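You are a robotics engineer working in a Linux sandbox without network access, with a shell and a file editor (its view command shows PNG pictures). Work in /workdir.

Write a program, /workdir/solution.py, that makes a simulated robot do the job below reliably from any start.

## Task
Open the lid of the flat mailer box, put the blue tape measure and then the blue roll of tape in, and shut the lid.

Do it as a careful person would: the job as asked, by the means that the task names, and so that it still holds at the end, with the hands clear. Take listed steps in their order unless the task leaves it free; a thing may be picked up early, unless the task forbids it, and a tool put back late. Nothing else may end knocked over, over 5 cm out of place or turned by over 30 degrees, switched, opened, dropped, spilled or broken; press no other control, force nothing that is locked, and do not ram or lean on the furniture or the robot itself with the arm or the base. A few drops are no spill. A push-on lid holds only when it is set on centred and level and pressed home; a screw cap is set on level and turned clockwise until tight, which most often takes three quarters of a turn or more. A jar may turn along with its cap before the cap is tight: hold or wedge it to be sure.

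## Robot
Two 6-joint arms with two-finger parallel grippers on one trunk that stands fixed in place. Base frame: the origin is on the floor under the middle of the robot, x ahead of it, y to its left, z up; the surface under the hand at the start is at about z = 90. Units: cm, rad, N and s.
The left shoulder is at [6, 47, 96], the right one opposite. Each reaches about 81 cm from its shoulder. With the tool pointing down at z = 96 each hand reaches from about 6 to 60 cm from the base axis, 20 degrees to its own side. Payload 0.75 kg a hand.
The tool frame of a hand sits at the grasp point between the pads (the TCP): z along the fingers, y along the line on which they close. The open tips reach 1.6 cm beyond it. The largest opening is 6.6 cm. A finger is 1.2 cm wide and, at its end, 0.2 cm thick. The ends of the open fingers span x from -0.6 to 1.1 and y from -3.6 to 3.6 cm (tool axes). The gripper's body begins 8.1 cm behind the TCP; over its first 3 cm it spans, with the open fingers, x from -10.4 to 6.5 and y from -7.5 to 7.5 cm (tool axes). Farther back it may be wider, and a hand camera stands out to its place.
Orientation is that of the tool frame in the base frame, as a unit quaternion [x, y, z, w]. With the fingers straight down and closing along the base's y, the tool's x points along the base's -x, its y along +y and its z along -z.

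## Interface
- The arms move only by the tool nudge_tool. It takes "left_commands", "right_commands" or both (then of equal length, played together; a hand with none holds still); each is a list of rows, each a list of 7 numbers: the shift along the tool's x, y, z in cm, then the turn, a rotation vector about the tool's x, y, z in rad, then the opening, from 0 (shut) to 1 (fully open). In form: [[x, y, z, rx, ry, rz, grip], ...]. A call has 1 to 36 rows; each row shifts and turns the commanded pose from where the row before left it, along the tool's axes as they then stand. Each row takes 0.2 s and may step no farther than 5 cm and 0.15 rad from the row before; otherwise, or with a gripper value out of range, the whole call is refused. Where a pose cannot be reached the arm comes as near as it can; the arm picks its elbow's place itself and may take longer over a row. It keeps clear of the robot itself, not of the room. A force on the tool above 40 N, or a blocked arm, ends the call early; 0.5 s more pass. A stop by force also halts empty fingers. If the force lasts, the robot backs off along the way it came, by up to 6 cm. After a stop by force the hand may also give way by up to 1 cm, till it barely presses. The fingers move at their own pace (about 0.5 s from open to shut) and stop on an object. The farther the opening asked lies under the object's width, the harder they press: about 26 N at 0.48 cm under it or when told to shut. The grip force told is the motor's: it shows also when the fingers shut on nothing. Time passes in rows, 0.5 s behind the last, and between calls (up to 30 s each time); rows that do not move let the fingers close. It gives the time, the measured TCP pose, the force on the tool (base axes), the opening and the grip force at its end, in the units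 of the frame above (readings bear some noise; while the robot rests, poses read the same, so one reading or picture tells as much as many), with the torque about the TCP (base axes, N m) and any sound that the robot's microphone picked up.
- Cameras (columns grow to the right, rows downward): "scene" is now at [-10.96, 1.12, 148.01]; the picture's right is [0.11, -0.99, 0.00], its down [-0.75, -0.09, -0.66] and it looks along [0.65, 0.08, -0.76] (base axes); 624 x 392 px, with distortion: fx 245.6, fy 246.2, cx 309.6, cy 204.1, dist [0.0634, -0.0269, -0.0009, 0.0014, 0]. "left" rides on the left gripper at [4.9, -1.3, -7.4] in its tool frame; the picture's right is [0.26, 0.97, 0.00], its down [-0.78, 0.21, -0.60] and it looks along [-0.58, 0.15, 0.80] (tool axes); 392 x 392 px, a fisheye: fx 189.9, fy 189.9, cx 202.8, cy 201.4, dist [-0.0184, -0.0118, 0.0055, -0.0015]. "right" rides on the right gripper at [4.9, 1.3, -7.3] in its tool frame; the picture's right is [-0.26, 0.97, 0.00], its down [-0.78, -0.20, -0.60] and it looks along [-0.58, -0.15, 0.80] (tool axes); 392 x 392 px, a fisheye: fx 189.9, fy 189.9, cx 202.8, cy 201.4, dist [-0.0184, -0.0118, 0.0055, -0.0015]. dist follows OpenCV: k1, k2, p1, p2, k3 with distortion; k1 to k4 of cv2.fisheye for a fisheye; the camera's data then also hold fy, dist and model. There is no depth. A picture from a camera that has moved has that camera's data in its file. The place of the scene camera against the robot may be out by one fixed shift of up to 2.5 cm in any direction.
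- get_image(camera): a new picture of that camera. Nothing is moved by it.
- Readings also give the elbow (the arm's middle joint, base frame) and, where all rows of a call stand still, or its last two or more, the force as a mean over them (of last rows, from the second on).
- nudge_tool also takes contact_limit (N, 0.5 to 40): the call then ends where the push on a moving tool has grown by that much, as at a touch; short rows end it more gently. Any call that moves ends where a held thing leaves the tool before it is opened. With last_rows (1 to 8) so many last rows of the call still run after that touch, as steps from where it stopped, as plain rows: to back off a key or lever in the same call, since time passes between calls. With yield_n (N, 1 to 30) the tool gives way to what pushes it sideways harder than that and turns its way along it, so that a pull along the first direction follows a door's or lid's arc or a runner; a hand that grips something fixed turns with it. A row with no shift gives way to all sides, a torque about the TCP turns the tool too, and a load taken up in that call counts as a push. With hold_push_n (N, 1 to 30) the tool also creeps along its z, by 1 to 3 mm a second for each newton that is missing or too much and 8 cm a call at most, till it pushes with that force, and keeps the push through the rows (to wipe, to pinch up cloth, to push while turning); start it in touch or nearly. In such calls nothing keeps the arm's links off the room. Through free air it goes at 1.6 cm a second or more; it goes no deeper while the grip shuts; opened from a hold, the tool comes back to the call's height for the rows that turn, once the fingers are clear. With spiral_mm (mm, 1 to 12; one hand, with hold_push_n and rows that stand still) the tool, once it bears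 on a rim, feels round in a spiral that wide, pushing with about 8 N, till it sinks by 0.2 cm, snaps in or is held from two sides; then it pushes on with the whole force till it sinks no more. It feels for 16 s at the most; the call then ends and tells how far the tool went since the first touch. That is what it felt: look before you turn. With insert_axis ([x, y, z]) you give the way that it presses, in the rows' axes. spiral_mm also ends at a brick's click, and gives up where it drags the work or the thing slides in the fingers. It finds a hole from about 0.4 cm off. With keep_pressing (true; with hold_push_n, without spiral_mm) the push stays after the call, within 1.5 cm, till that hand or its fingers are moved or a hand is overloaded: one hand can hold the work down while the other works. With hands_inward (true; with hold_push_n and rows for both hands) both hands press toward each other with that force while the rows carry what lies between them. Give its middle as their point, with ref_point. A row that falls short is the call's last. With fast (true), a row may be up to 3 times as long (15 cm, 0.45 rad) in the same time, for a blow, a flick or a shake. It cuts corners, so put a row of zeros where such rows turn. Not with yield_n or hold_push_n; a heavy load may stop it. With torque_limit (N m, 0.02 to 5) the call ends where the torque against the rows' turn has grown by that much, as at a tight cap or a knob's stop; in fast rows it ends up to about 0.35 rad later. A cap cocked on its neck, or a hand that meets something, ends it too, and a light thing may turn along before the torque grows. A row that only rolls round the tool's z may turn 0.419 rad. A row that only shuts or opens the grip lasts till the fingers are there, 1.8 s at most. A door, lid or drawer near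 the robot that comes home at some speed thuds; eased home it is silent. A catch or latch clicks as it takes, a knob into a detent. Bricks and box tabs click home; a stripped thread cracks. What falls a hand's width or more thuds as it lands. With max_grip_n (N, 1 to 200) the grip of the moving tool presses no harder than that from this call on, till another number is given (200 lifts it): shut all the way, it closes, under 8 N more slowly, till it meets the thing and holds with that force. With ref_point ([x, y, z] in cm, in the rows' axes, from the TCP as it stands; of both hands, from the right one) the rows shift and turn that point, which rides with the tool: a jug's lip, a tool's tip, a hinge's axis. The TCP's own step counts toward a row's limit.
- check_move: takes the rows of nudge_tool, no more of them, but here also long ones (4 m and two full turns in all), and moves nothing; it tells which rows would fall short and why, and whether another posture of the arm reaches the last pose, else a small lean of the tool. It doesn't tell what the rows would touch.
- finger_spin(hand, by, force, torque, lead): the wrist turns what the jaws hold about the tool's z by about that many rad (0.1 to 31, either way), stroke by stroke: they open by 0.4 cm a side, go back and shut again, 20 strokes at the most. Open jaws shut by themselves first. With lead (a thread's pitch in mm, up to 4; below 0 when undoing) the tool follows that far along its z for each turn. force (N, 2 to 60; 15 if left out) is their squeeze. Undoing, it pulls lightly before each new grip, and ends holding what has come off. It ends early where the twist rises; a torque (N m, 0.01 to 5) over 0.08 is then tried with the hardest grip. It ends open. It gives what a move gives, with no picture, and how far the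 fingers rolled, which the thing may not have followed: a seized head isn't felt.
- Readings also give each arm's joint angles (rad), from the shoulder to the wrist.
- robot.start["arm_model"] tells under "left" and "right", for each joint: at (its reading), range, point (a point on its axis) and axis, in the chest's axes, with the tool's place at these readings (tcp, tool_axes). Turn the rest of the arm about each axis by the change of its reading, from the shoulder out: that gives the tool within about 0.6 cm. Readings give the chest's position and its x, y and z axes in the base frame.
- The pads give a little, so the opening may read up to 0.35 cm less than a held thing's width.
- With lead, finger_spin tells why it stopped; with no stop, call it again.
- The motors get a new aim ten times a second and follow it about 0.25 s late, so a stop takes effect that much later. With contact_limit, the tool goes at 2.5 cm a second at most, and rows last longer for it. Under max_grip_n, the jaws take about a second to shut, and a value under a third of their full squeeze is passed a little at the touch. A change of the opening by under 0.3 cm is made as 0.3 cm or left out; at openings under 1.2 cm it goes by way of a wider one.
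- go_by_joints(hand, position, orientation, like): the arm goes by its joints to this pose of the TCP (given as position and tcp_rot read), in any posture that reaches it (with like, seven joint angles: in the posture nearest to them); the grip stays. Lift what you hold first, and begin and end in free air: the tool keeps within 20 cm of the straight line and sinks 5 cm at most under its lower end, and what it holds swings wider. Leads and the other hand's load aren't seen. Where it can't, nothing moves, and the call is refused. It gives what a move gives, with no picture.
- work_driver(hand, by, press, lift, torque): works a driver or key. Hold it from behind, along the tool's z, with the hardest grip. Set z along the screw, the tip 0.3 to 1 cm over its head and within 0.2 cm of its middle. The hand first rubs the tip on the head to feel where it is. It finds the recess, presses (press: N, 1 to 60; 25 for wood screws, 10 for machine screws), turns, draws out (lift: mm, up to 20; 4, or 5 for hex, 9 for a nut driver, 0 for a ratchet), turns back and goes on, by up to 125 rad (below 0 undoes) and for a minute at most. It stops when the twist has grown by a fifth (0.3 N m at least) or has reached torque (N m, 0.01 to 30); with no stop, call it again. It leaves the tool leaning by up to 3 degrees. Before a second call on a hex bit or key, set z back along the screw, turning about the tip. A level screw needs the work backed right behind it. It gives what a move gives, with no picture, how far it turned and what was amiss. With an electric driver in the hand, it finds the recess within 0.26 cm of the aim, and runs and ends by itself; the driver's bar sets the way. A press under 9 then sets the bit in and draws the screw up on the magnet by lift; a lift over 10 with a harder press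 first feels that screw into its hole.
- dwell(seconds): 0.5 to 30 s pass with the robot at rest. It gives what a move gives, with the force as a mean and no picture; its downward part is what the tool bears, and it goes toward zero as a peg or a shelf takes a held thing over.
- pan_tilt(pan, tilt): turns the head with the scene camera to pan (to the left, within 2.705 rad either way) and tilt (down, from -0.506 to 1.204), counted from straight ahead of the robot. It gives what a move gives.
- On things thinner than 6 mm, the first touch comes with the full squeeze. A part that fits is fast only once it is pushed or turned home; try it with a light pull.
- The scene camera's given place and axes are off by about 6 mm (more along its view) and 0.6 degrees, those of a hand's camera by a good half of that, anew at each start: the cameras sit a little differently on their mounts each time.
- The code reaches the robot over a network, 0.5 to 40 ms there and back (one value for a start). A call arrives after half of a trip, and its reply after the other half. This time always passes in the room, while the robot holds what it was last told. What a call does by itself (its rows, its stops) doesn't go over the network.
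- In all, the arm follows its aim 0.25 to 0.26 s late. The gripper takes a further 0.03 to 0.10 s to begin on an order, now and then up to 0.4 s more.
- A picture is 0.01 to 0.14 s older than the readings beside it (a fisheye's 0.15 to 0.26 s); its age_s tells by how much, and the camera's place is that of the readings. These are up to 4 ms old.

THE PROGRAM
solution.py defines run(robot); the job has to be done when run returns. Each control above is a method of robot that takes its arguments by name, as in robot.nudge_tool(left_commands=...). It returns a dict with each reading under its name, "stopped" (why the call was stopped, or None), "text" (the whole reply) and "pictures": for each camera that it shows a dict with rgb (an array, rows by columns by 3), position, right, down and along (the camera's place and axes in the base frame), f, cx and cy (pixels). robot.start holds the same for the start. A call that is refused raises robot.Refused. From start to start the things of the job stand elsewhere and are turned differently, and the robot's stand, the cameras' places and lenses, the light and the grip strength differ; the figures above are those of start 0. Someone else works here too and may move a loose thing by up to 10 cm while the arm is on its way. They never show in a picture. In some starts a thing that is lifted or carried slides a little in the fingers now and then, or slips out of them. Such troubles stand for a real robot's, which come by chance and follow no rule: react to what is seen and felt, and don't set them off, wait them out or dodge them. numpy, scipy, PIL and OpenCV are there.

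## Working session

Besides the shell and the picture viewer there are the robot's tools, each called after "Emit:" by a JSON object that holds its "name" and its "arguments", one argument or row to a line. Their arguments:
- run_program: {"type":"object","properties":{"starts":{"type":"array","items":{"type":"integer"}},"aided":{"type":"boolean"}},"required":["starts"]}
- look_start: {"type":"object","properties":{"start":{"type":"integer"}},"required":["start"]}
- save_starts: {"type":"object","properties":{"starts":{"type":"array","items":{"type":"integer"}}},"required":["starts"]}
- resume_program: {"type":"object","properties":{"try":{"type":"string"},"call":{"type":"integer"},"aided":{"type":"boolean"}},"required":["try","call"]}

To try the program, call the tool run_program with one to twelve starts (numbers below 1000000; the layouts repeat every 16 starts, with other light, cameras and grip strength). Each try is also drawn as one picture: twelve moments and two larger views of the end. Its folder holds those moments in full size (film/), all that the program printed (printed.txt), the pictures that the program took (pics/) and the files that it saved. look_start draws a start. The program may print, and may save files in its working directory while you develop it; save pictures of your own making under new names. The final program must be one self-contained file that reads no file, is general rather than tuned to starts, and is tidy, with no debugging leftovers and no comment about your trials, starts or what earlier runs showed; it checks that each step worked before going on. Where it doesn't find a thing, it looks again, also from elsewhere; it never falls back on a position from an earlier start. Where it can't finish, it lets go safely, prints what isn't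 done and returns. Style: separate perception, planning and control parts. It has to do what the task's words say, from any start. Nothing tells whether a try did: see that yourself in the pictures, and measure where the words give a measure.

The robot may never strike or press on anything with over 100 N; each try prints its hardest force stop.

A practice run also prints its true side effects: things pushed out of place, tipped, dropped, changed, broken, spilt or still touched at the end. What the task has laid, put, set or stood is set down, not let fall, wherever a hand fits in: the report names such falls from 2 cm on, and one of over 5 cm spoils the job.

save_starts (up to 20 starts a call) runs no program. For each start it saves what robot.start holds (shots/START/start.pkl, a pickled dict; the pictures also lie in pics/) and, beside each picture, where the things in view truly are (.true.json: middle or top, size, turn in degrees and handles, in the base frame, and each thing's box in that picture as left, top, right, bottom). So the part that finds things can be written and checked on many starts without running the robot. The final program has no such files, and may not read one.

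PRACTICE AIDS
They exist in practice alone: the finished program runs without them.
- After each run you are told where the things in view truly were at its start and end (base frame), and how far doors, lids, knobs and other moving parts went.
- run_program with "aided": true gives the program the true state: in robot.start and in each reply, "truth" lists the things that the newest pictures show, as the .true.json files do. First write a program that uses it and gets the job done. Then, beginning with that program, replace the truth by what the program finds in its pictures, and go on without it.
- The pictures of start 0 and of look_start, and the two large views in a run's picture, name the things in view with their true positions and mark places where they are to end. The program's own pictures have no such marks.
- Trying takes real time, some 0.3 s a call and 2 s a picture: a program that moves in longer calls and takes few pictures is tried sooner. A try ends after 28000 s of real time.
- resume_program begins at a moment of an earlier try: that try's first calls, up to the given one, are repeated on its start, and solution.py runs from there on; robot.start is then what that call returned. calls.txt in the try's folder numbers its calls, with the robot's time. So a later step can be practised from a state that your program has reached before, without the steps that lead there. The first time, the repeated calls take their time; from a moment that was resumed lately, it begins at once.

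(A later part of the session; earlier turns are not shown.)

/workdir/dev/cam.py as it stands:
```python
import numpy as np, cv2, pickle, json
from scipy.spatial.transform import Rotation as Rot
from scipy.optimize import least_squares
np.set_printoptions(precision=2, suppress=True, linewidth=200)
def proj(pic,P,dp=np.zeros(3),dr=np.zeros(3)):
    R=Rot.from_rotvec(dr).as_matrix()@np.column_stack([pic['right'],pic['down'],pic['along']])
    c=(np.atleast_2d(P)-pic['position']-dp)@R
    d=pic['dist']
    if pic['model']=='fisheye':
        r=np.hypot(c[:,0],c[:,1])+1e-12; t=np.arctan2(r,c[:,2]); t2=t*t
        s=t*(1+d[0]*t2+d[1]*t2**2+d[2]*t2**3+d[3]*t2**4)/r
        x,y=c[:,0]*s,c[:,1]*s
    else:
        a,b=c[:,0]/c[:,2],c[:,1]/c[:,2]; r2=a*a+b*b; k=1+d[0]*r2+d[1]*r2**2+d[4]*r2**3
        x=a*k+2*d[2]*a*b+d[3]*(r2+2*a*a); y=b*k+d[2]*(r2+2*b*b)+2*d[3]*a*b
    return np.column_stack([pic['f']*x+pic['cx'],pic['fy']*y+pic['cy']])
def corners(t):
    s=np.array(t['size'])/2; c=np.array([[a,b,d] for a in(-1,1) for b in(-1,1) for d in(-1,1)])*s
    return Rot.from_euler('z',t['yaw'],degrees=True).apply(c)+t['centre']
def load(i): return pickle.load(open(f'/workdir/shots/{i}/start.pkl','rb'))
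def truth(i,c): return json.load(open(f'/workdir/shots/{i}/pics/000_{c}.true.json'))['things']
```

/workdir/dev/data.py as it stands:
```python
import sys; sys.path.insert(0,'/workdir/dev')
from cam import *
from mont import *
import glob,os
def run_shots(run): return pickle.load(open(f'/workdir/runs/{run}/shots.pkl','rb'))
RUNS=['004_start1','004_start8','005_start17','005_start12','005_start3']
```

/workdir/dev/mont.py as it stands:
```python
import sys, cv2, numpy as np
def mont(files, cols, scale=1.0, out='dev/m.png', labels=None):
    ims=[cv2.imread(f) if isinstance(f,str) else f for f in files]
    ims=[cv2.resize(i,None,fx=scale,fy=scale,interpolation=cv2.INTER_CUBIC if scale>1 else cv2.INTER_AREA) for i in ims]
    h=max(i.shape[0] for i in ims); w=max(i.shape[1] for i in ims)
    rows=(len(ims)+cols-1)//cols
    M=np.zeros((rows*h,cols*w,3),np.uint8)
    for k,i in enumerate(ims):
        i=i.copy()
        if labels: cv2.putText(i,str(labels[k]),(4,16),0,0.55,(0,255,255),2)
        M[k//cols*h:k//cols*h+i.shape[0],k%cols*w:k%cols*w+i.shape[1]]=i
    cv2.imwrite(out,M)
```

Emit:
{"name": "run_program", "arguments": {
  "starts": [208,209,210,211,212,213,214,215]
}}

```text
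start 208: the program ran to its end; ended at 207 s after 92 calls; force stops 0; side effects: none; picture: runs/022_start208/film.png
truly, at the start (base frame, cm): white-lined mailer box lid middle [40.6, -5.4, 99.0], turned to -0.0 degrees (shut 0.0, open 150.0); tape measure middle [39.1, 37.8, 93.3], turned -23.0 degrees; white-lined mailer box middle [40.6, -5.4, 94.4], turned -92.0 degrees; insulating tape roll middle [34.7, 22.1, 90.9], turned -128.0 degrees; staple gun lever middle [59.8, 35.6, 103.2], turned to -0.0 degrees (shut 0.0, open 22.0); white-lined mailer box end flap middle [51.5, -29.0, 94.6], turned to 43.0 degrees (shut 0.0, open 120.0); tape gun middle [47.6, -69.9, 93.3], turned -86.0 degrees; cable reel fourth socket flap middle [61.8, 64.4, 106.4], turned to 0.0 degrees (shut 0.0, open 95.0); tape gun tape roll middle [54.8, -63.8, 92.8], turned to 0.1 degrees (shut 0.0, open 360.0); staple gun middle [59.5, 33.6, 96.1], turned -99.0 degrees; cable reel first socket flap middle [65.4, 60.3, 109.6], turned to 0.0 degrees (shut 0.0, open 95.0); cable reel third socket flap middle [63.8, 62.0, 100.9], turned to -0.0 degrees (shut 0.0, open 95.0); cable reel second socket flap middle [67.5, 58.0, 104.1], turned to -0.0 degrees (shut 0.0, open 95.0); tape gun pressure roller middle [52.0, -75.3, 93.6], turned to -0.0 degrees (shut 0.0, open 360.0); staple gun magazine slider middle [57.9, 23.4, 91.6], slid to 0.0 (shut 0.0, open 9.0); tape gun middle [68.8, -48.6, 93.3], turned -112.0 degrees
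truly, at the end (base frame, cm): white-lined mailer box lid middle [40.5, -5.4, 99.0], turned to -0.0 degrees (shut 0.0, open 150.0); tape measure middle [47.5, 4.5, 93.7], turned -37.0 degrees; white-lined mailer box middle [40.5, -5.4, 94.4], turned -92.0 degrees; insulating tape roll middle [37.8, 5.5, 91.3], turned -103.0 degrees; staple gun lever middle [59.8, 35.6, 103.2], turned to -0.0 degrees (shut 0.0, open 22.0); white-lined mailer box end flap middle [51.3, -29.1, 94.6], turned to 43.0 degrees (shut 0.0, open 120.0); tape gun middle [47.6, -69.9, 93.3], turned -86.0 degrees; cable reel fourth socket flap middle [61.8, 64.4, 106.4], turned to 0.0 degrees (shut 0.0, open 95.0); staple gun middle [59.5, 33.6, 96.1], turned -99.0 degrees; cable reel first socket flap middle [65.4, 60.3, 109.6], turned to 0.0 degrees (shut 0.0, open 95.0); tape gun tape roll middle [54.8, -63.8, 92.8], turned to 0.1 degrees (shut 0.0, open 360.0); cable reel third socket flap middle [63.8, 62.0, 100.9], turned to -0.0 degrees (shut 0.0, open 95.0); cable reel second socket flap middle [67.5, 58.0, 104.1], turned to -0.0 degrees (shut 0.0, open 95.0); tape gun pressure roller middle [52.0, -75.3, 93.6], turned to -0.0 degrees (shut 0.0, open 360.0); staple gun magazine slider middle [57.9, 23.4, 91.6], slid to 0.0 (shut 0.0, open 9.0); tape gun middle [68.8, -48.6, 93.3], turned -112.0 degrees
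truly, parts that move: white-lined mailer box lid turns from 0 (shut) to 150 (open) degrees: -0 at the start, -0 to 101.8 on the way, -0 at the end; staple gun lever turns from 0 (shut) to 22 (open) degrees: -0 at the start, -0 to -0 on the way, -0 at the end; white-lined mailer box end flap turns from 0 (shut) to 120 (open) degrees: 43 at the start, 43 to 43 on the way, 43 at the end; cable reel fourth socket flap turns from 0 (shut) to 95 (open) degrees: 0 at the start, 0 to 0 on the way, 0 at the end; tape gun tape roll turns from 0 (shut) to 360 (open) degrees: 0.1 at the start, 0.1 to 0.1 on the way, 0.1 at the end; cable reel first socket flap turns from 0 (shut) to 95 (open) degrees: 0 at the start, 0 to 0 on the way, 0 at the end; cable reel third socket flap turns from 0 (shut) to 95 (open) degrees: -0 at the start, -0 to -0 on the way, -0 at the end; cable reel second socket flap turns from 0 (shut) to 95 (open) degrees: -0 at the start, -0 to -0 on the way, -0 at the end
Done: both things are in the box, and its lid is shut.

start 209: the program ran to its end; ended at 252 s after 106 calls; force stops 0; side effects: none; picture: runs/022_start209/film.png
truly, at the start (base frame, cm): white-lined mailer box lid middle [42.8, -4.5, 99.0], turned to -0.0 degrees (shut 0.0, open 150.0); tape measure middle [33.9, 31.7, 93.3], turned 115.0 degrees; white-lined mailer box middle [42.8, -4.5, 94.4], turned 87.0 degrees; insulating tape roll middle [43.9, 31.7, 90.9], turned -40.0 degrees; staple gun lever middle [54.8, 35.6, 103.2], turned to -0.0 degrees (shut 0.0, open 22.0); cable reel fourth socket flap middle [56.8, 64.4, 106.4], turned to 0.0 degrees (shut 0.0, open 95.0); cable reel first socket flap middle [60.4, 60.3, 109.6], turned to 0.0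 degrees (shut 0.0, open 95.0); tape gun middle [42.6, -69.9, 93.3], turned -86.0 degrees; staple gun middle [54.5, 33.6, 96.1], turned -99.0 degrees; tape gun tape roll middle [49.8, -63.8, 92.8], turned to 0.1 degrees (shut 0.0, open 360.0); white-lined mailer box end flap middle [32.4, 19.4, 94.6], turned to 43.0 degrees (shut 0.0, open 120.0); cable reel third socket flap middle [58.8, 62.0, 100.9], turned to -0.0 degrees (shut 0.0, open 95.0); cable reel second socket flap middle [62.5, 58.0, 104.1], turned to -0.0 degrees (shut 0.0, open 95.0); tape gun middle [63.8, -48.6, 93.3], turned -112.0 degrees; staple gun magazine slider middle [52.9, 23.4, 91.6], slid to 0.0 (shut 0.0, open 9.0); cable reel drum middle [65.4, 66.3, 105.2], turned to 0.0 degrees (shut 0.0, open 360.0)
truly, at the end (base frame, cm): white-lined mailer box lid middle [41.9, -4.6, 99.0], turned to -0.0 degrees (shut 0.0, open 150.0); tape measure middle [41.4, -2.5, 93.7], turned 130.0 degrees; white-lined mailer box middle [41.9, -4.6, 94.4], turned 89.0 degrees; insulating tape roll middle [38.7, 5.1, 91.3], turned -59.0 degrees; staple gun lever middle [55.0, 39.6, 103.2], turned to -0.0 degrees (shut 0.0, open 22.0); marker cap middle [42.8, -86.0, 91.0], turned -84.0 degrees; sachet middle [42.8, -94.5, 90.8]; staple gun middle [54.3, 37.8, 96.1], turned -111.0 degrees; cable reel fourth socket flap middle [56.8, 64.4, 106.4], turned to 0.0 degrees (shut 0.0, open 95.0); cable reel first socket flap middle [60.4, 60.3, 109.6], turned to 0.0 degrees (shut 0.0, open 95.0); tape gun middle [42.6, -69.9, 93.3], turned -86.0 degrees; white-lined mailer box end flap middle [30.7, 18.9, 94.6], turned to 43.0 degrees (shut 0.0, open 120.0); cable reel third socket flap middle [58.8, 62.0, 100.9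], turned to -0.0 degrees (shut 0.0, open 95.0); tape gun pressure roller middle [47.0, -75.3, 93.6], turned to -0.0 degrees (shut 0.0, open 360.0); cable reel second socket flap middle [62.5, 58.0, 104.1], turned to -0.0 degrees (shut 0.0, open 95.0); sachet middle [36.4, -111.4, 90.8]
truly, parts that move: white-lined mailer box lid turns from 0 (shut) to 150 (open) degrees: -0 at the start, -0 to 150 on the way, -0 at the end; staple gun lever turns from 0 (shut) to 22 (open) degrees: -0 at the start, -0 to -0 on the way, -0 at the end; cable reel fourth socket flap turns from 0 (shut) to 95 (open) degrees: 0 at the start, 0 to 0 on the way, 0 at the end; cable reel first socket flap turns from 0 (shut) to 95 (open) degrees: 0 at the start, 0 to 0 on the way, 0 at the end; tape gun tape roll turns from 0 (shut) to 360 (open) degrees: 0.1 at the start, 0.1 to 0.1 on the way, 0.1 at the end; white-lined mailer box end flap turns from 0 (shut) to 120 (open) degrees: 43 at the start, 43 to 43 on the way, 43 at the end; cable reel third socket flap turns from 0 (shut) to 95 (open) degrees: -0 at the start, -0 to -0 on the way, -0 at the end; cable reel second socket flap turns from 0 (shut) to 95 (open) degrees: -0 at the start, -0 to -0 on the way, -0 at the end
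Done: both things are in the box, and its lid is shut.

start 210: the program ran to its end; ended at 273 s after 115 calls; force stops 0; side effects: none; picture: runs/022_start210/film.png
truly, at the start (base frame, cm): white-lined mailer box lid middle [41.1, -12.3, 99.0], turned to -0.0 degrees (shut 0.0, open 150.0); tape measure middle [45.4, 20.0, 93.3], turned -146.0 degrees; white-lined mailer box middle [41.1, -12.3, 94.4], turned 85.0 degrees; insulating tape roll middle [32.8, 19.5, 90.9], turned -123.0 degrees; cable reel fourth socket flap middle [61.8, 59.4, 106.4], turned to 0.0 degrees (shut 0.0, open 95.0); staple gun lever middle [59.8, 30.6, 103.2], turned to -0.0 degrees (shut 0.0, open 22.0); cable reel first socket flap middle [65.4, 55.3, 109.6], turned to 0.0 degrees (shut 0.0, open 95.0); cable reel third socket flap middle [63.8, 57.0, 100.9], turned to -0.0 degrees (shut 0.0, open 95.0); tape gun middle [47.6, -74.9, 93.3], turned -86.0 degrees; cable reel second socket flap middle [67.5, 53.0, 104.1], turned to -0.0 degrees (shut 0.0, open 95.0); staple gun middle [59.5, 28.6, 96.1], turned -99.0 degrees; tape gun tape roll middle [54.8, -68.8, 92.8], turned to 0.1 degrees (shut 0.0, open 360.0); white-lined mailer box end flap middle [31.5, 11.9, 94.6], turned to 43.0 degrees (shut 0.0, open 120.0); order box long front flap middle [65.4, -25.0, 104.6], turned to 108.0 degrees (shut 0.0, open 190.0); cable reel drum middle [70.4, 61.3, 105.2], turned to 0.0 degrees (shut 0.0, open 360.0); tape gun middle [68.8, -53.6, 93.3], turned -112.0 degrees
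truly, at the end (base frame, cm): white-lined mailer box lid middle [39.1, -12.2, 99.0], turned to -0.0 degrees (shut 0.0, open 150.0); tape measure middle [34.2, -4.4, 93.7], turned 104.0 degrees; white-lined mailer box middle [39.1, -12.2, 94.4], turned 90.0 degrees; insulating tape roll middle [44.1, -1.7, 91.3], turned -75.0 degrees; cable reel fourth socket flap middle [61.8, 59.4, 106.4], turned to 0.0 degrees (shut 0.0, open 95.0); marker cap middle [47.8, -91.0, 91.0], turned -84.0 degrees; tape gun middle [47.6, -74.9, 93.3], turned -86.0 degrees; staple gun lever middle [59.8, 30.6, 103.2], turned to -0.0 degrees (shut 0.0, open 22.0); cable reel first socket flap middle [65.4, 55.3, 109.6], turned to 0.0 degrees (shut 0.0, open 95.0); sachet middle [47.8, -99.5, 90.8]; cable reel third socket flap middle [63.8, 57.0, 100.9], turned to -0.0 degrees (shut 0.0, open 95.0); tape gun pressure roller middle [52.0, -80.3, 93.6], turned to -0.0 degrees (shut 0.0, open 360.0); cable reel second socket flap middle [67.5, 53.0, 104.1], turned to -0.0 degrees (shut 0.0, open 95.0); staple gun middle [59.5, 28.6, 96.1], turned -99.0 degrees; marker pen middle [53.2, -90.4, 90.8], turned -84.0 degrees; sachet middle [41.4, -116.4, 90.8]
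truly, parts that move: white-lined mailer box lid turns from 0 (shut) to 150 (open) degrees: -0 at the start, -0 to 150 on the way, -0 at the end; cable reel fourth socket flap turns from 0 (shut) to 95 (open) degrees: 0 at the start, 0 to 0 on the way, 0 at the end; staple gun lever turns from 0 (shut) to 22 (open) degrees: -0 at the start, -0 to -0 on the way, -0 at the end; cable reel first socket flap turns from 0 (shut) to 95 (open) degrees: 0 at the start, 0 to 0 on the way, 0 at the end; cable reel third socket flap turns from 0 (shut) to 95 (open) degrees: -0 at the start, -0 to -0 on the way, -0 at the end; cable reel second socket flap turns from 0 (shut) to 95 (open) degrees: -0 at the start, -0 to -0 on the way, -0 at the end; tape gun tape roll turns from 0 (shut) to 360 (open) degrees: 0.1 at the start, 0.1 to 0.1 on the way, 0.1 at the end; white-lined mailer box end flap turns from 0 (shut) to 120 (open) degrees: 43 at the start, 43 to 43 on the way, 43 at the end
Done: both things are in the box, and its lid is shut.

start 211: the program ran to its end; ended at 226 s after 105 calls; force stops 0; side effects: none; picture: runs/022_start211/film.png
truly, at the start (base frame, cm): white-lined mailer box lid middle [38.9, -14.7, 99.0], turned to -0.0 degrees (shut 0.0, open 150.0); tape measure middle [46.0, 38.2, 93.3], turned -10.0 degrees; white-lined mailer box middle [38.9, -14.7, 94.4], turned -93.0 degrees; insulating tape roll middle [32.0, 34.9, 90.9], turned 153.0 degrees; white-lined mailer box end flap middle [49.1, -38.6, 94.6], turned to 43.0 degrees (shut 0.0, open 120.0); staple gun lever middle [54.8, 35.6, 103.2], turned to -0.0 degrees (shut 0.0, open 22.0); cable reel fourth socket flap middle [56.8, 64.4, 106.4], turned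 to 0.0 degrees (shut 0.0, open 95.0); tape gun middle [42.6, -69.9, 93.3], turned -86.0 degrees; cable reel first socket flap middle [60.4, 60.3, 109.6], turned to 0.0 degrees (shut 0.0, open 95.0); staple gun middle [54.5, 33.6, 96.1], turned -99.0 degrees; tape gun tape roll middle [49.8, -63.8, 92.8], turned to 0.1 degrees (shut 0.0, open 360.0); cable reel third socket flap middle [58.8, 62.0, 100.9], turned to -0.0 degrees (shut 0.0, open 95.0); cable reel second socket flap middle [62.5, 58.0, 104.1], turned to -0.0 degrees (shut 0.0, open 95.0); tape gun pressure roller middle [47.0, -75.3, 93.6], turned to -0.0 degrees (shut 0.0, open 360.0); tape gun middle [63.8, -48.6, 93.3], turned -112.0 degrees; staple gun magazine slider middle [52.9, 23.4, 91.6], slid to 0.0 (shut 0.0, open 9.0)
truly, at the end (base frame, cm): white-lined mailer box lid middle [39.1, -14.8, 99.0], turned to -0.0 degrees (shut 0.0, open 150.0); tape measure middle [45.0, -4.0, 93.7], turned -37.0 degrees; white-lined mailer box middle [39.1, -14.8, 94.4], turned -93.0 degrees; insulating tape roll middle [36.0, -3.9, 91.3], turned 132.0 degrees; staple gun lever middle [54.8, 35.6, 103.2], turned to -0.0 degrees (shut 0.0, open 22.0); white-lined mailer box end flap middle [49.5, -38.7, 94.6], turned to 43.0 degrees (shut 0.0, open 120.0); cable reel fourth socket flap middle [56.8, 64.4, 106.4], turned to 0.0 degrees (shut 0.0, open 95.0); tape gun middle [42.6, -69.9, 93.3], turned -86.0 degrees; cable reel first socket flap middle [60.4, 60.3, 109.6], turned to 0.0 degrees (shut 0.0, open 95.0); staple gun middle [54.5, 33.6, 96.1], turned -99.0 degrees; tape gun tape roll middle [49.8, -63.8, 92.8], turned to 0.1 degrees (shut 0.0, open 360.0); cable reel third socket flap middle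 [58.8, 62.0, 100.9], turned to -0.0 degrees (shut 0.0, open 95.0); cable reel second socket flap middle [62.5, 58.0, 104.1], turned to -0.0 degrees (shut 0.0, open 95.0); tape gun pressure roller middle [47.0, -75.3, 93.6], turned to -0.0 degrees (shut 0.0, open 360.0); tape gun middle [63.8, -48.6, 93.3], turned -112.0 degrees; staple gun magazine slider middle [52.9, 23.4, 91.6], slid to 0.0 (shut 0.0, open 9.0)
truly, parts that move: white-lined mailer box lid turns from 0 (shut) to 150 (open) degrees: -0 at the start, -0 to 101.4 on the way, -0 at the end; white-lined mailer box end flap turns from 0 (shut) to 120 (open) degrees: 43 at the start, 43 to 43 on the way, 43 at the end; staple gun lever turns from 0 (shut) to 22 (open) degrees: -0 at the start, -0 to -0 on the way, -0 at the end; cable reel fourth socket flap turns from 0 (shut) to 95 (open) degrees: 0 at the start, 0 to 0 on the way, 0 at the end; cable reel first socket flap turns from 0 (shut) to 95 (open) degrees: 0 at the start, 0 to 0 on the way, 0 at the end; tape gun tape roll turns from 0 (shut) to 360 (open) degrees: 0.1 at the start, 0.1 to 0.1 on the way, 0.1 at the end; cable reel third socket flap turns from 0 (shut) to 95 (open) degrees: -0 at the start, -0 to -0 on the way, -0 at the end; cable reel second socket flap turns from 0 (shut) to 95 (open) degrees: -0 at the start, -0 to -0 on the way, -0 at the end
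Done: both things are in the box, and its lid is shut.

start 212: the program ran to its end; ended at 208 s after 92 calls; force stops 0; side effects: none; picture: runs/022_start212/film.png
truly, at the start (base frame, cm): white-lined mailer box lid middle [39.0, -13.3, 99.0], turned to -0.0 degrees (shut 0.0, open 150.0); tape measure middle [29.8, 31.4, 93.3], turned -51.0 degrees; white-lined mailer box middle [39.0, -13.3, 94.4], turned -90.0 degrees; insulating tape roll middle [37.4, 18.8, 90.9], turned 80.0 degrees; cable reel fourth socket flap middle [56.8, 59.4, 106.4], turned to 0.0 degrees (shut 0.0, open 95.0); white-lined mailer box end flap middle [50.6, -36.5, 94.6], turned to 43.0 degrees (shut 0.0, open 120.0); cable reel first socket flap middle [60.4, 55.3, 109.6], turned to 0.0 degrees (shut 0.0, open 95.0); staple gun lever middle [54.8, 30.6, 103.2], turned to -0.0 degrees (shut 0.0, open 22.0); cable reel third socket flap middle [58.8, 57.0, 100.9], turned to -0.0 degrees (shut 0.0, open 95.0); cable reel second socket flap middle [62.5, 53.0, 104.1], turned to -0.0 degrees (shut 0.0, open 95.0); staple gun middle [54.5, 28.6, 96.1], turned -99.0 degrees; tape gun middle [42.6, -74.9, 93.3], turned -86.0 degrees; tape gun tape roll middle [49.8, -68.8, 92.8], turned to 0.1 degrees (shut 0.0, open 360.0); order box long front flap middle [60.4, -25.0, 104.6], turned to 108.0 degrees (shut 0.0, open 190.0); cable reel drum middle [65.4, 61.3, 105.2], turned to 0.0 degrees (shut 0.0, open 360.0); tape gun middle [63.8, -53.6, 93.3], turned -112.0 degrees
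truly, at the end (base frame, cm): white-lined mailer box lid middle [39.4, -13.3, 99.0], turned to -0.0 degrees (shut 0.0, open 150.0); tape measure middle [32.3, 0.9, 93.7], turned -89.0 degrees; white-lined mailer box middle [39.4, -13.3, 94.4], turned -89.0 degrees; insulating tape roll middle [43.0, -4.4, 91.3], turned 48.0 degrees; cable reel fourth socket flap middle [56.8, 59.4, 106.4], turned to 0.0 degrees (shut 0.0, open 95.0); white-lined mailer box end flap middle [51.3, -36.4, 94.6], turned to 43.0 degrees (shut 0.0, open 120.0); staple gun lever middle [54.8, 30.6, 103.2], turned to -0.0 degrees (shut 0.0, open 22.0); cable reel first socket flap middle [60.4, 55.3, 109.6], turned to 0.0 degrees (shut 0.0, open 95.0); cable reel third socket flap middle [58.8, 57.0, 100.9], turned to -0.0 degrees (shut 0.0, open 95.0); cable reel second socket flap middle [62.5, 53.0, 104.1], turned to -0.0 degrees (shut 0.0, open 95.0); staple gun middle [54.5, 28.6, 96.1], turned -99.0 degrees; tape gun middle [42.6, -74.9, 93.3], turned -86.0 degrees; tape gun tape roll middle [49.8, -68.8, 92.8], turned to 0.1 degrees (shut 0.0, open 360.0); order box long front flap middle [60.4, -25.0, 104.6], turned to 108.0 degrees (shut 0.0, open 190.0); cable reel drum middle [65.4, 61.3, 105.2], turned to 0.0 degrees (shut 0.0, open 360.0); tape gun middle [63.8, -53.6, 93.3], turned -112.0 degrees
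truly, parts that move: white-lined mailer box lid turns from 0 (shut) to 150 (open) degrees: -0 at the start, -0 to 101.1 on the way, -0 at the end; cable reel fourth socket flap turns from 0 (shut) to 95 (open) degrees: 0 at the start, 0 to 0 on the way, 0 at the end; white-lined mailer box end flap turns from 0 (shut) to 120 (open) degrees: 43 at the start, 43 to 43 on the way, 43 at the end; cable reel first socket flap turns from 0 (shut) to 95 (open) degrees: 0 at the start, 0 to 0 on the way, 0 at the end; staple gun lever turns from 0 (shut) to 22 (open) degrees: -0 at the start, -0 to -0 on the way, -0 at the end; cable reel third socket flap turns from 0 (shut) to 95 (open) degrees: -0 at the start, -0 to -0 on the way, -0 at the end; cable reel second socket flap turns from 0 (shut) to 95 (open) degrees: -0 at the start, -0 to -0 on the way, -0 at the end; tape gun tape roll turns from 0 (shut) to 360 (open) degrees: 0.1 at the start, 0.1 to 0.1 on the way, 0.1 at the end
Done: both things are in the box, and its lid is shut.

start 213: the program ran to its end; ended at 240 s after 112 calls; force stops 0; side effects: none; picture: runs/022_start213/film.png
truly, at the start (base frame, cm): white-lined mailer box lid middle [43.7, -9.6, 99.0], turned to -0.0 degrees (shut 0.0, open 150.0); tape measure middle [42.6, 19.8, 93.3], turned 93.0 degrees; white-lined mailer box middle [43.7, -9.6, 94.4], turned 97.0 degrees; insulating tape roll middle [50.4, 23.1, 90.9], turned -23.0 degrees; staple gun lever middle [59.8, 35.6, 103.2], turned to -0.0 degrees (shut 0.0, open 22.0); tape gun middle [47.6, -69.9, 93.3], turned -86.0 degrees; cable reel fourth socket flap middle [61.8, 64.4, 106.4], turned to 0.0 degrees (shut 0.0, open 95.0); tape gun tape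 roll middle [54.8, -63.8, 92.8], turned to 0.1 degrees (shut 0.0, open 360.0); staple gun middle [59.5, 33.6, 96.1], turned -99.0 degrees; cable reel first socket flap middle [65.4, 60.3, 109.6], turned to 0.0 degrees (shut 0.0, open 95.0); cable reel third socket flap middle [63.8, 62.0, 100.9], turned to -0.0 degrees (shut 0.0, open 95.0); cable reel second socket flap middle [67.5, 58.0, 104.1], turned to -0.0 degrees (shut 0.0, open 95.0); white-lined mailer box end flap middle [29.3, 12.1, 94.6], turned to 43.0 degrees (shut 0.0, open 120.0); tape gun pressure roller middle [52.0, -75.3, 93.6], turned to -0.0 degrees (shut 0.0, open 360.0); staple gun magazine slider middle [57.9, 23.4, 91.6], slid to 0.0 (shut 0.0, open 9.0); tape gun middle [68.8, -48.6, 93.3], turned -112.0 degrees
truly, at the end (base frame, cm): white-lined mailer box lid middle [42.7, -10.1, 99.0], turned to -0.0 degrees (shut 0.0, open 150.0); tape measure middle [35.7, -2.2, 93.7], turned 117.0 degrees; white-lined mailer box middle [42.7, -10.1, 94.4], turned 100.0 degrees; insulating tape roll middle [46.0, 1.0, 91.3], turned -61.0 degrees; staple gun lever middle [59.8, 35.6, 103.2], turned to -0.0 degrees (shut 0.0, open 22.0); marker cap middle [47.8, -86.0, 91.0], turned -84.0 degrees; sachet middle [47.8, -94.5, 90.8]; cable reel fourth socket flap middle [61.8, 64.4, 106.4], turned to 0.0 degrees (shut 0.0, open 95.0); staple gun middle [59.5, 33.6, 96.1], turned -99.0 degrees; cable reel first socket flap middle [65.4, 60.3, 109.6], turned to 0.0 degrees (shut 0.0, open 95.0); tape gun middle [47.6, -69.9, 93.3], turned -86.0 degrees; sachet middle [41.4, -111.4, 90.8]; cable reel third socket flap middle [63.8, 62.0, 100.9], turned to -0.0 degrees (shut 0.0, open 95.0); tape gun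 pressure roller middle [52.0, -75.3, 93.6], turned to -0.0 degrees (shut 0.0, open 360.0); cable reel second socket flap middle [67.5, 58.0, 104.1], turned to -0.0 degrees (shut 0.0, open 95.0); marker pen middle [53.2, -85.4, 90.8], turned -84.0 degrees
truly, parts that move: white-lined mailer box lid turns from 0 (shut) to 150 (open) degrees: -0 at the start, -0 to 150 on the way, -0 at the end; staple gun lever turns from 0 (shut) to 22 (open) degrees: -0 at the start, -0 to -0 on the way, -0 at the end; cable reel fourth socket flap turns from 0 (shut) to 95 (open) degrees: 0 at the start, 0 to 0 on the way, 0 at the end; tape gun tape roll turns from 0 (shut) to 360 (open) degrees: 0.1 at the start, 0.1 to 0.1 on the way, 0.1 at the end; cable reel first socket flap turns from 0 (shut) to 95 (open) degrees: 0 at the start, 0 to 0 on the way, 0 at the end; cable reel third socket flap turns from 0 (shut) to 95 (open) degrees: -0 at the start, -0 to -0 on the way, -0 at the end; cable reel second socket flap turns from 0 (shut) to 95 (open) degrees: -0 at the start, -0 to -0 on the way, -0 at the end; white-lined mailer box end flap turns from 0 (shut) to 120 (open) degrees: 43 at the start, 43 to 43.1 on the way, 43.1 at the end
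Done: both things are in the box, and its lid is shut.

start 214: the program ran to its end; ended at 217 s after 97 calls; force stops 0; side effects: none; picture: runs/022_start214/film.png
truly, at the start (base frame, cm): white-lined mailer box lid middle [38.0, -4.7, 99.0], turned to -0.0 degrees (shut 0.0, open 150.0); tape measure middle [46.1, 37.3, 93.3], turned 30.0 degrees; white-lined mailer box middle [38.0, -4.7, 94.4], turned -97.0 degrees; insulating tape roll middle [42.2, 23.4, 90.9], turned 95.0 degrees; staple gun lever middle [54.8, 40.6, 103.2], turned to -0.0 degrees (shut 0.0, open 22.0); tape gun middle [42.6, -64.9, 93.3], turned -86.0 degrees; white-lined mailer box end flap middle [46.5, -29.3, 94.6], turned to 43.0 degrees (shut 0.0, open 120.0); tape gun tape roll middle [49.8, -58.8, 92.8], turned to 0.1 degrees (shut 0.0, open 360.0); staple gun middle [54.5, 38.6, 96.1], turned -99.0 degrees; cable reel first socket flap middle [60.4, 65.3, 109.6], turned to 0.0 degrees (shut 0.0, open 95.0); tape gun pressure roller middle [47.0, -70.3, 93.6], turned to -0.0 degrees (shut 0.0, open 360.0); cable reel second socket flap middle [62.5, 63.0, 104.1], turned to -0.0 degrees (shut 0.0, open 95.0); staple gun magazine slider middle [52.9, 28.4, 91.6], slid to 0.0 (shut 0.0, open 9.0); cable reel third socket flap middle [58.8, 67.0, 100.9], turned to -0.0 degrees (shut 0.0, open 95.0); tape gun middle [63.8, -43.6, 93.3], turned -112.0 degrees; tape gun pressure roller middle [65.3, -50.4, 93.6], turned to -0.0 degrees (shut 0.0, open 360.0)
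truly, at the end (base frame, cm): white-lined mailer box lid middle [38.0, -4.7, 99.0], turned to -0.0 degrees (shut 0.0, open 150.0); tape measure middle [35.2, -4.9, 93.7], turned -62.0 degrees; white-lined mailer box middle [38.0, -4.7, 94.4], turned -97.0 degrees; insulating tape roll middle [35.3, 7.3, 91.3], turned 5.0 degrees; staple gun lever middle [54.8, 40.6, 103.2], turned to -0.0 degrees (shut 0.0, open 22.0); tape gun middle [42.6, -64.9, 93.3], turned -86.0 degrees; white-lined mailer box end flap middle [46.4, -29.3, 94.6], turned to 43.0 degrees (shut 0.0, open 120.0); staple gun middle [54.5, 38.6, 96.1], turned -99.0 degrees; tape gun tape roll middle [49.8, -58.8, 92.8], turned to 0.1 degrees (shut 0.0, open 360.0); cable reel first socket flap middle [60.4, 65.3, 109.6], turned to 0.0 degrees (shut 0.0, open 95.0); tape gun pressure roller middle [47.0, -70.3, 93.6], turned to -0.0 degrees (shut 0.0, open 360.0); staple gun magazine slider middle [52.9, 28.4, 91.6], slid to 0.0 (shut 0.0, open 9.0); cable reel second socket flap middle [62.5, 63.0, 104.1], turned to -0.0 degrees (shut 0.0, open 95.0); cable reel third socket flap middle [58.8, 67.0, 100.9], turned to -0.0 degrees (shut 0.0, open 95.0); tape gun middle [63.8, -43.6, 93.3], turned -112.0 degrees; tape gun pressure roller middle [65.3, -50.4, 93.6], turned to -0.0 degrees (shut 0.0, open 360.0)
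truly, parts that move: white-lined mailer box lid turns from 0 (shut) to 150 (open) degrees: -0 at the start, -0 to 100.2 on the way, -0 at the end; staple gun lever turns from 0 (shut) to 22 (open) degrees: -0 at the start, -0 to -0 on the way, -0 at the end; white-lined mailer box end flap turns from 0 (shut) to 120 (open) degrees: 43 at the start, 43 to 43 on the way, 43 at the end; tape gun tape roll turns from 0 (shut) to 360 (open) degrees: 0.1 at the start, 0.1 to 0.1 on the way, 0.1 at the end; cable reel first socket flap turns from 0 (shut) to 95 (open) degrees: 0 at the start, 0 to 0 on the way, 0 at the end; tape gun pressure roller turns from 0 (shut) to 360 (open) degrees: -0 at the start, -0 to -0 on the way, -0 at the end; cable reel second socket flap turns from 0 (shut) to 95 (open) degrees: -0 at the start, -0 to -0 on the way, -0 at the end; staple gun magazine slider slides from 0 (shut) to 90 (open) mm: 0 at the start, 0 to 0 on the way, 0 at the end
Done: both things are in the box, and its lid is shut.

start 215: the program ran to its end; ended at 206 s after 101 calls; force stops 0; side effects: none; picture: runs/022_start215/film.png
truly, at the start (base frame, cm): white-lined mailer box lid middle [39.8, -11.1, 99.0], turned to -0.0 degrees (shut 0.0, open 150.0); tape measure middle [38.6, 37.4, 93.3], turned 111.0 degrees; white-lined mailer box middle [39.8, -11.1, 94.4], turned -90.0 degrees; insulating tape roll middle [46.0, 19.0, 90.9], turned -172.0 degrees; cable reel fourth socket flap middle [56.8, 59.4, 106.4], turned to 0.0 degrees (shut 0.0, open 95.0); cable reel first socket flap middle [60.4, 55.3, 109.6], turned to 0.0 degrees (shut 0.0, open 95.0); staple gun lever middle [54.8, 30.6, 103.2], turned to -0.0 degrees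 (shut 0.0, open 22.0); white-lined mailer box end flap middle [51.6, -34.3, 94.6], turned to 43.0 degrees (shut 0.0, open 120.0); cable reel third socket flap middle [58.8, 57.0, 100.9], turned to -0.0 degrees (shut 0.0, open 95.0); cable reel second socket flap middle [62.5, 53.0, 104.1], turned to -0.0 degrees (shut 0.0, open 95.0); staple gun middle [54.5, 28.6, 96.1], turned -99.0 degrees; tape gun middle [42.6, -74.9, 93.3], turned -86.0 degrees; tape gun tape roll middle [49.8, -68.8, 92.8], turned to 0.1 degrees (shut 0.0, open 360.0); order box long front flap middle [60.4, -25.0, 104.6], turned to 108.0 degrees (shut 0.0, open 190.0); cable reel drum middle [65.4, 61.3, 105.2], turned to 0.0 degrees (shut 0.0, open 360.0); tape gun middle [63.8, -53.6, 93.3], turned -112.0 degrees
truly, at the end (base frame, cm): white-lined mailer box lid middle [39.9, -11.2, 99.0], turned to -0.0 degrees (shut 0.0, open 150.0); tape measure middle [44.1, -4.0, 93.7], turned 126.0 degrees; white-lined mailer box middle [39.9, -11.2, 94.4], turned -89.0 degrees; insulating tape roll middle [36.0, -0.1, 91.3], turned -171.0 degrees; cable reel fourth socket flap middle [56.8, 59.4, 106.4], turned to 0.0 degrees (shut 0.0, open 95.0); cable reel first socket flap middle [60.4, 55.3, 109.6], turned to 0.0 degrees (shut 0.0, open 95.0); staple gun lever middle [54.8, 30.6, 103.2], turned to -0.0 degrees (shut 0.0, open 22.0); white-lined mailer box end flap middle [51.8, -34.3, 94.6], turned to 43.0 degrees (shut 0.0, open 120.0); cable reel third socket flap middle [58.8, 57.0, 100.9], turned to -0.0 degrees (shut 0.0, open 95.0); cable reel second socket flap middle [62.5, 53.0, 104.1], turned to -0.0 degrees (shut 0.0, open 95.0); staple gun middle [54.5, 28.6, 96.1], turned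 -99.0 degrees; tape gun tape roll middle [49.8, -68.8, 92.8], turned to 0.1 degrees (shut 0.0, open 360.0); tape gun middle [42.6, -74.9, 93.3], turned -86.0 degrees; order box long front flap middle [60.4, -25.0, 104.6], turned to 108.0 degrees (shut 0.0, open 190.0); cable reel drum middle [65.4, 61.3, 105.2], turned to 0.0 degrees (shut 0.0, open 360.0); tape gun middle [63.8, -53.6, 93.3], turned -112.0 degrees
truly, parts that move: white-lined mailer box lid turns from 0 (shut) to 150 (open) degrees: -0 at the start, -0 to 104.5 on the way, -0 at the end; cable reel fourth socket flap turns from 0 (shut) to 95 (open) degrees: 0 at the start, 0 to 0 on the way, 0 at the end; cable reel first socket flap turns from 0 (shut) to 95 (open) degrees: 0 at the start, 0 to 0 on the way, 0 at the end; staple gun lever turns from 0 (shut) to 22 (open) degrees: -0 at the start, -0 to -0 on the way, -0 at the end; white-lined mailer box end flap turns from 0 (shut) to 120 (open) degrees: 43 at the start, 43 to 43 on the way, 43 at the end; cable reel third socket flap turns from 0 (shut) to 95 (open) degrees: -0 at the start, -0 to -0 on the way, -0 at the end; cable reel second socket flap turns from 0 (shut) to 95 (open) degrees: -0 at the start, -0 to -0 on the way, -0 at the end; tape gun tape roll turns from 0 (shut) to 360 (open) degrees: 0.1 at the start, 0.1 to 0.1 on the way, 0.1 at the end
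Done: both things are in the box, and its lid is shut.
```

View /workdir/runs/022_start209/film.png

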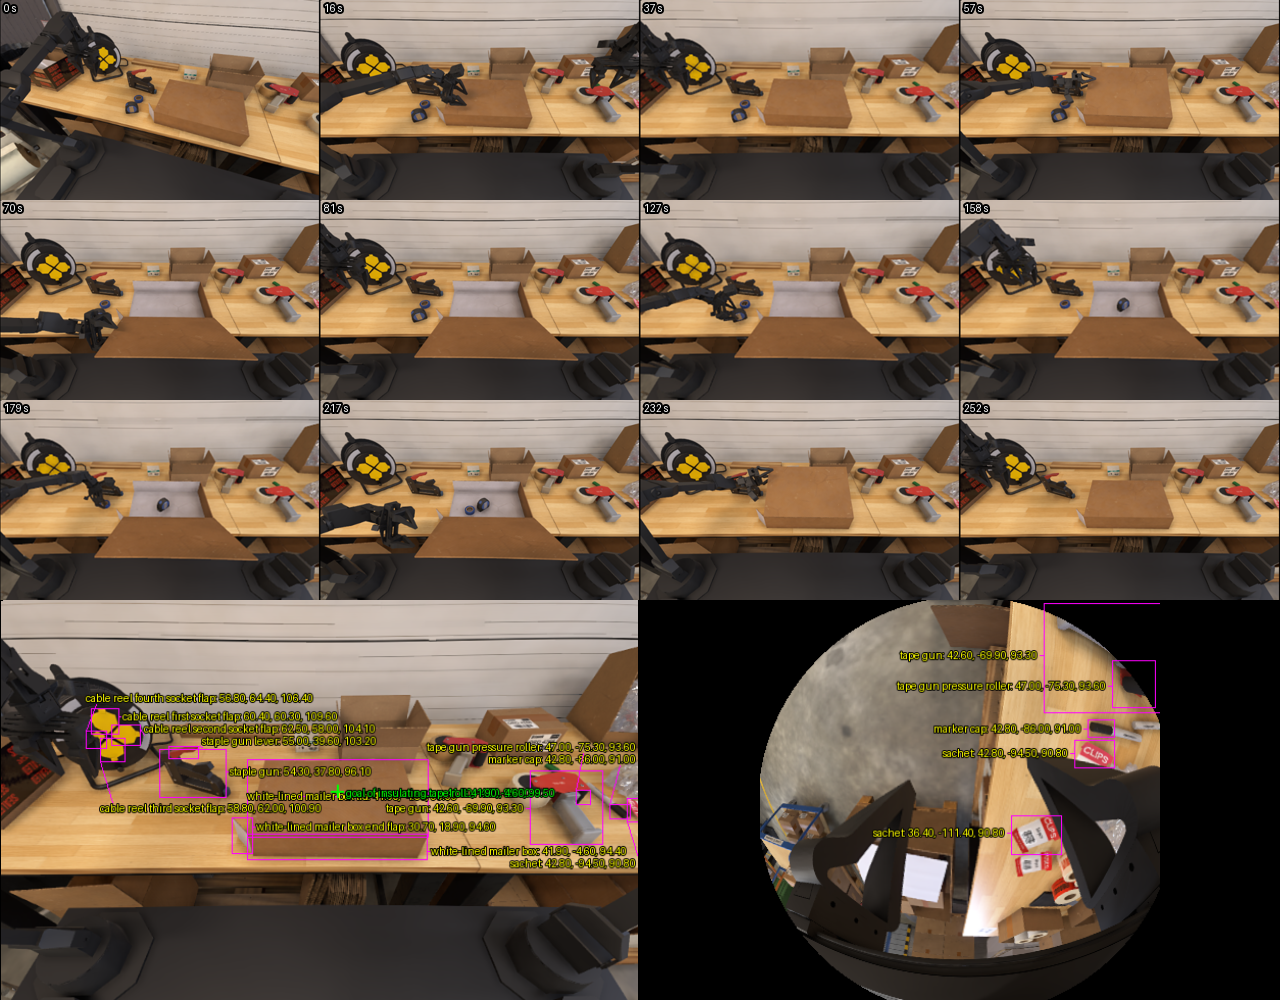

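```bash
cd /workdir/runs/022_start209 && ls . pics film | head -120 && cut -c1-150 calls.txt | head -110
```

```text
.:
calls.txt
film
film.png
pics
printed.txt
solution.py

film:
00_0s.png
01_16s.png
02_37s.png
03_57s.png
04_70s.png
05_81s.png
06_127s.png
07_158s.png
08_179s.png
09_217s.png
10_232s.png
11_252s.png

pics:
000_left.json
000_left.png
000_right.json
000_right.png
000_scene.json
000_scene.png
002_scene.json
002_scene.png
003_scene.json
003_scene.png
006_scene.json
006_scene.png
009_scene.json
009_scene.png
010_scene.json
010_scene.png
013_scene.json
013_scene.png
017_scene.json
017_scene.png
022_scene.json
022_scene.png
024_scene.json
024_scene.png
026_scene.json
026_scene.png
028_scene.json
028_scene.png
030_scene.json
030_scene.png
032_scene.json
032_scene.png
035_scene.json
035_scene.png
036_scene.json
036_scene.png
040_left.json
040_left.png
045_left.json
045_left.png
057_scene.json
057_scene.png
068_left.json
068_left.png
072_scene.json
072_scene.png
073_scene.json
073_scene.png
077_left.json
077_left.png
081_left.json
081_left.png
089_scene.json
089_scene.png
100_left.json
100_left.png
105_scene.json
105_scene.png
107_scene.json
107_scene.png
111_scene.json
111_scene.png
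113_scene.json
113_scene.png
115_scene.json
115_scene.png
117_scene.json
117_scene.png
119_scene.json
119_scene.png
121_scene.json
121_scene.png
1 1.2 s pan_tilt
2 1.2 s get_image
3 2.5 s get_image
4 16.0 s nudge_tool
5 16.0 s get_image
6 24.3 s nudge_tool
7 24.4 s get_image
8 24.9 s get_image
9 37.3 s nudge_tool
10 37.4 s get_image
11 47.7 s nudge_tool
12 51.8 s nudge_tool
13 51.9 s get_image
14 53.5 s nudge_tool
15 55.0 s nudge_tool
16 57.4 s nudge_tool
17 57.4 s get_image
18 60.7 s nudge_tool
19 60.8 s get_image
20 63.9 s nudge_tool
21 63.9 s get_image
22 67.3 s nudge_tool
23 67.3 s get_image
24 70.2 s nudge_tool
25 70.2 s get_image
26 72.7 s nudge_tool
27 72.8 s get_image
28 80.1 s nudge_tool
29 80.2 s get_image
30 81.0 s get_image
31 98.6 s nudge_tool
32 99.7 s dwell
33 99.7 s get_image
34 112.7 s nudge_tool
35 113.5 s nudge_tool
36 114.5 s dwell
37 114.5 s get_image
38 120.5 s nudge_tool
39 121.3 s nudge_tool
40 122.0 s nudge_tool
41 122.8 s nudge_tool
42 125.5 s nudge_tool
43 126.2 s nudge_tool
44 127.0 s nudge_tool
45 127.7 s nudge_tool
46 129.6 s nudge_tool
47 129.7 s get_image
48 132.3 s nudge_tool
49 140.2 s nudge_tool
50 141.0 s nudge_tool
51 142.7 s nudge_tool
52 143.7 s nudge_tool
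53 144.4 s nudge_tool
54 146.7 s nudge_tool
55 147.8 s dwell
56 147.8 s get_image
57 157.6 s nudge_tool
58 159.5 s nudge_tool
59 159.6 s get_image
60 160.5 s get_image
61 169.2 s nudge_tool
62 170.2 s dwell
63 170.2 s get_image
64 172.3 s nudge_tool
65 173.0 s nudge_tool
66 174.1 s dwell
67 174.1 s get_image
68 175.3 s nudge_tool
69 177.1 s nudge_tool
70 177.8 s nudge_tool
71 179.0 s nudge_tool
72 179.7 s nudge_tool
73 181.0 s nudge_tool
74 181.1 s get_image
75 183.4 s nudge_tool
76 190.4 s nudge_tool
77 191.2 s nudge_tool
78 192.9 s nudge_tool
79 193.8 s nudge_tool
80 194.8 s nudge_tool
81 195.7 s nudge_tool
82 198.1 s nudge_tool
83 199.1 s dwell
84 199.1 s get_image
85 200.6 s nudge_tool
86 208.7 s nudge_tool
87 209.8 s nudge_tool
88 209.9 s get_image
89 217.2 s nudge_tool
90 217.2 s get_image
91 218.7 s nudge_tool
92 220.2 s nudge_tool
93 222.5 s nudge_tool
94 222.6 s get_image
95 226.0 s nudge_tool
96 226.1 s get_image
97 229.1 s nudge_tool
98 229.1 s get_image
99 232.2 s nudge_tool
100 232.2 s get_image
101 235.0 s nudge_tool
102 235.0 s get_image
103 237.5 s nudge_tool
104 237.6 s get_image
105 246.7 s nudge_tool
106 251.7 s nudge_tool
```

```bash
cd /workdir/dev && cat > crop.py <<'EOF'
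"""crop.py RUN x0 y0 x1 y1 zoom name..."""
import sys,cv2,numpy as np
from data import mont
run=sys.argv[1]; x0,y0,x1,y1=map(int,sys.argv[2:6]); z=float(sys.argv[6]); ims=[]
for n in sys.argv[7:]:
    import glob
    f=glob.glob(f'/workdir/runs/{run}/pics/{n}_*.png')[0]
    ims.append(cv2.resize(np.clip((cv2.imread(f)[y0:y1,x0:x1]/255.)**0.7*255,0,255).astype(np.uint8),None,fx=z,fy=z,interpolation=cv2.INTER_CUBIC))
mont(ims,3,1.0,'/workdir/dev/m0.png',sys.argv[7:])
EOF
python crop.py 022_start209 120 110 300 250 3 010 013 017 022 024 026
```

```text
(no output)
```

View /workdir/dev/m0.png

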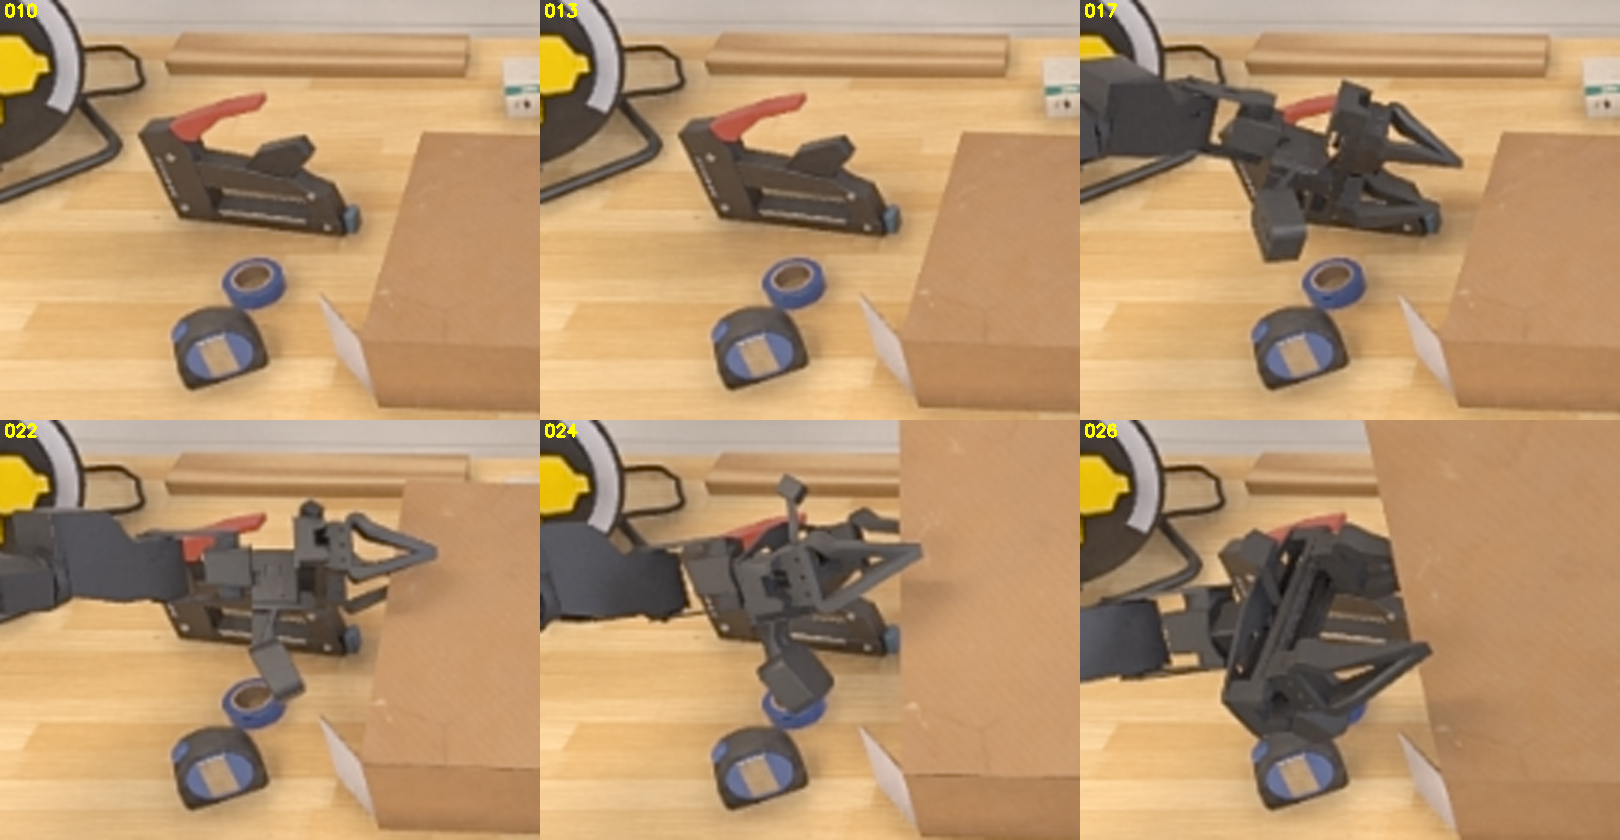

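```bash
cd /workdir/dev && python crop.py 022_start209 120 110 300 250 2.4 028 030 032 035 036 057 072 089 105 107 119 121
```

```text
(no output)
```

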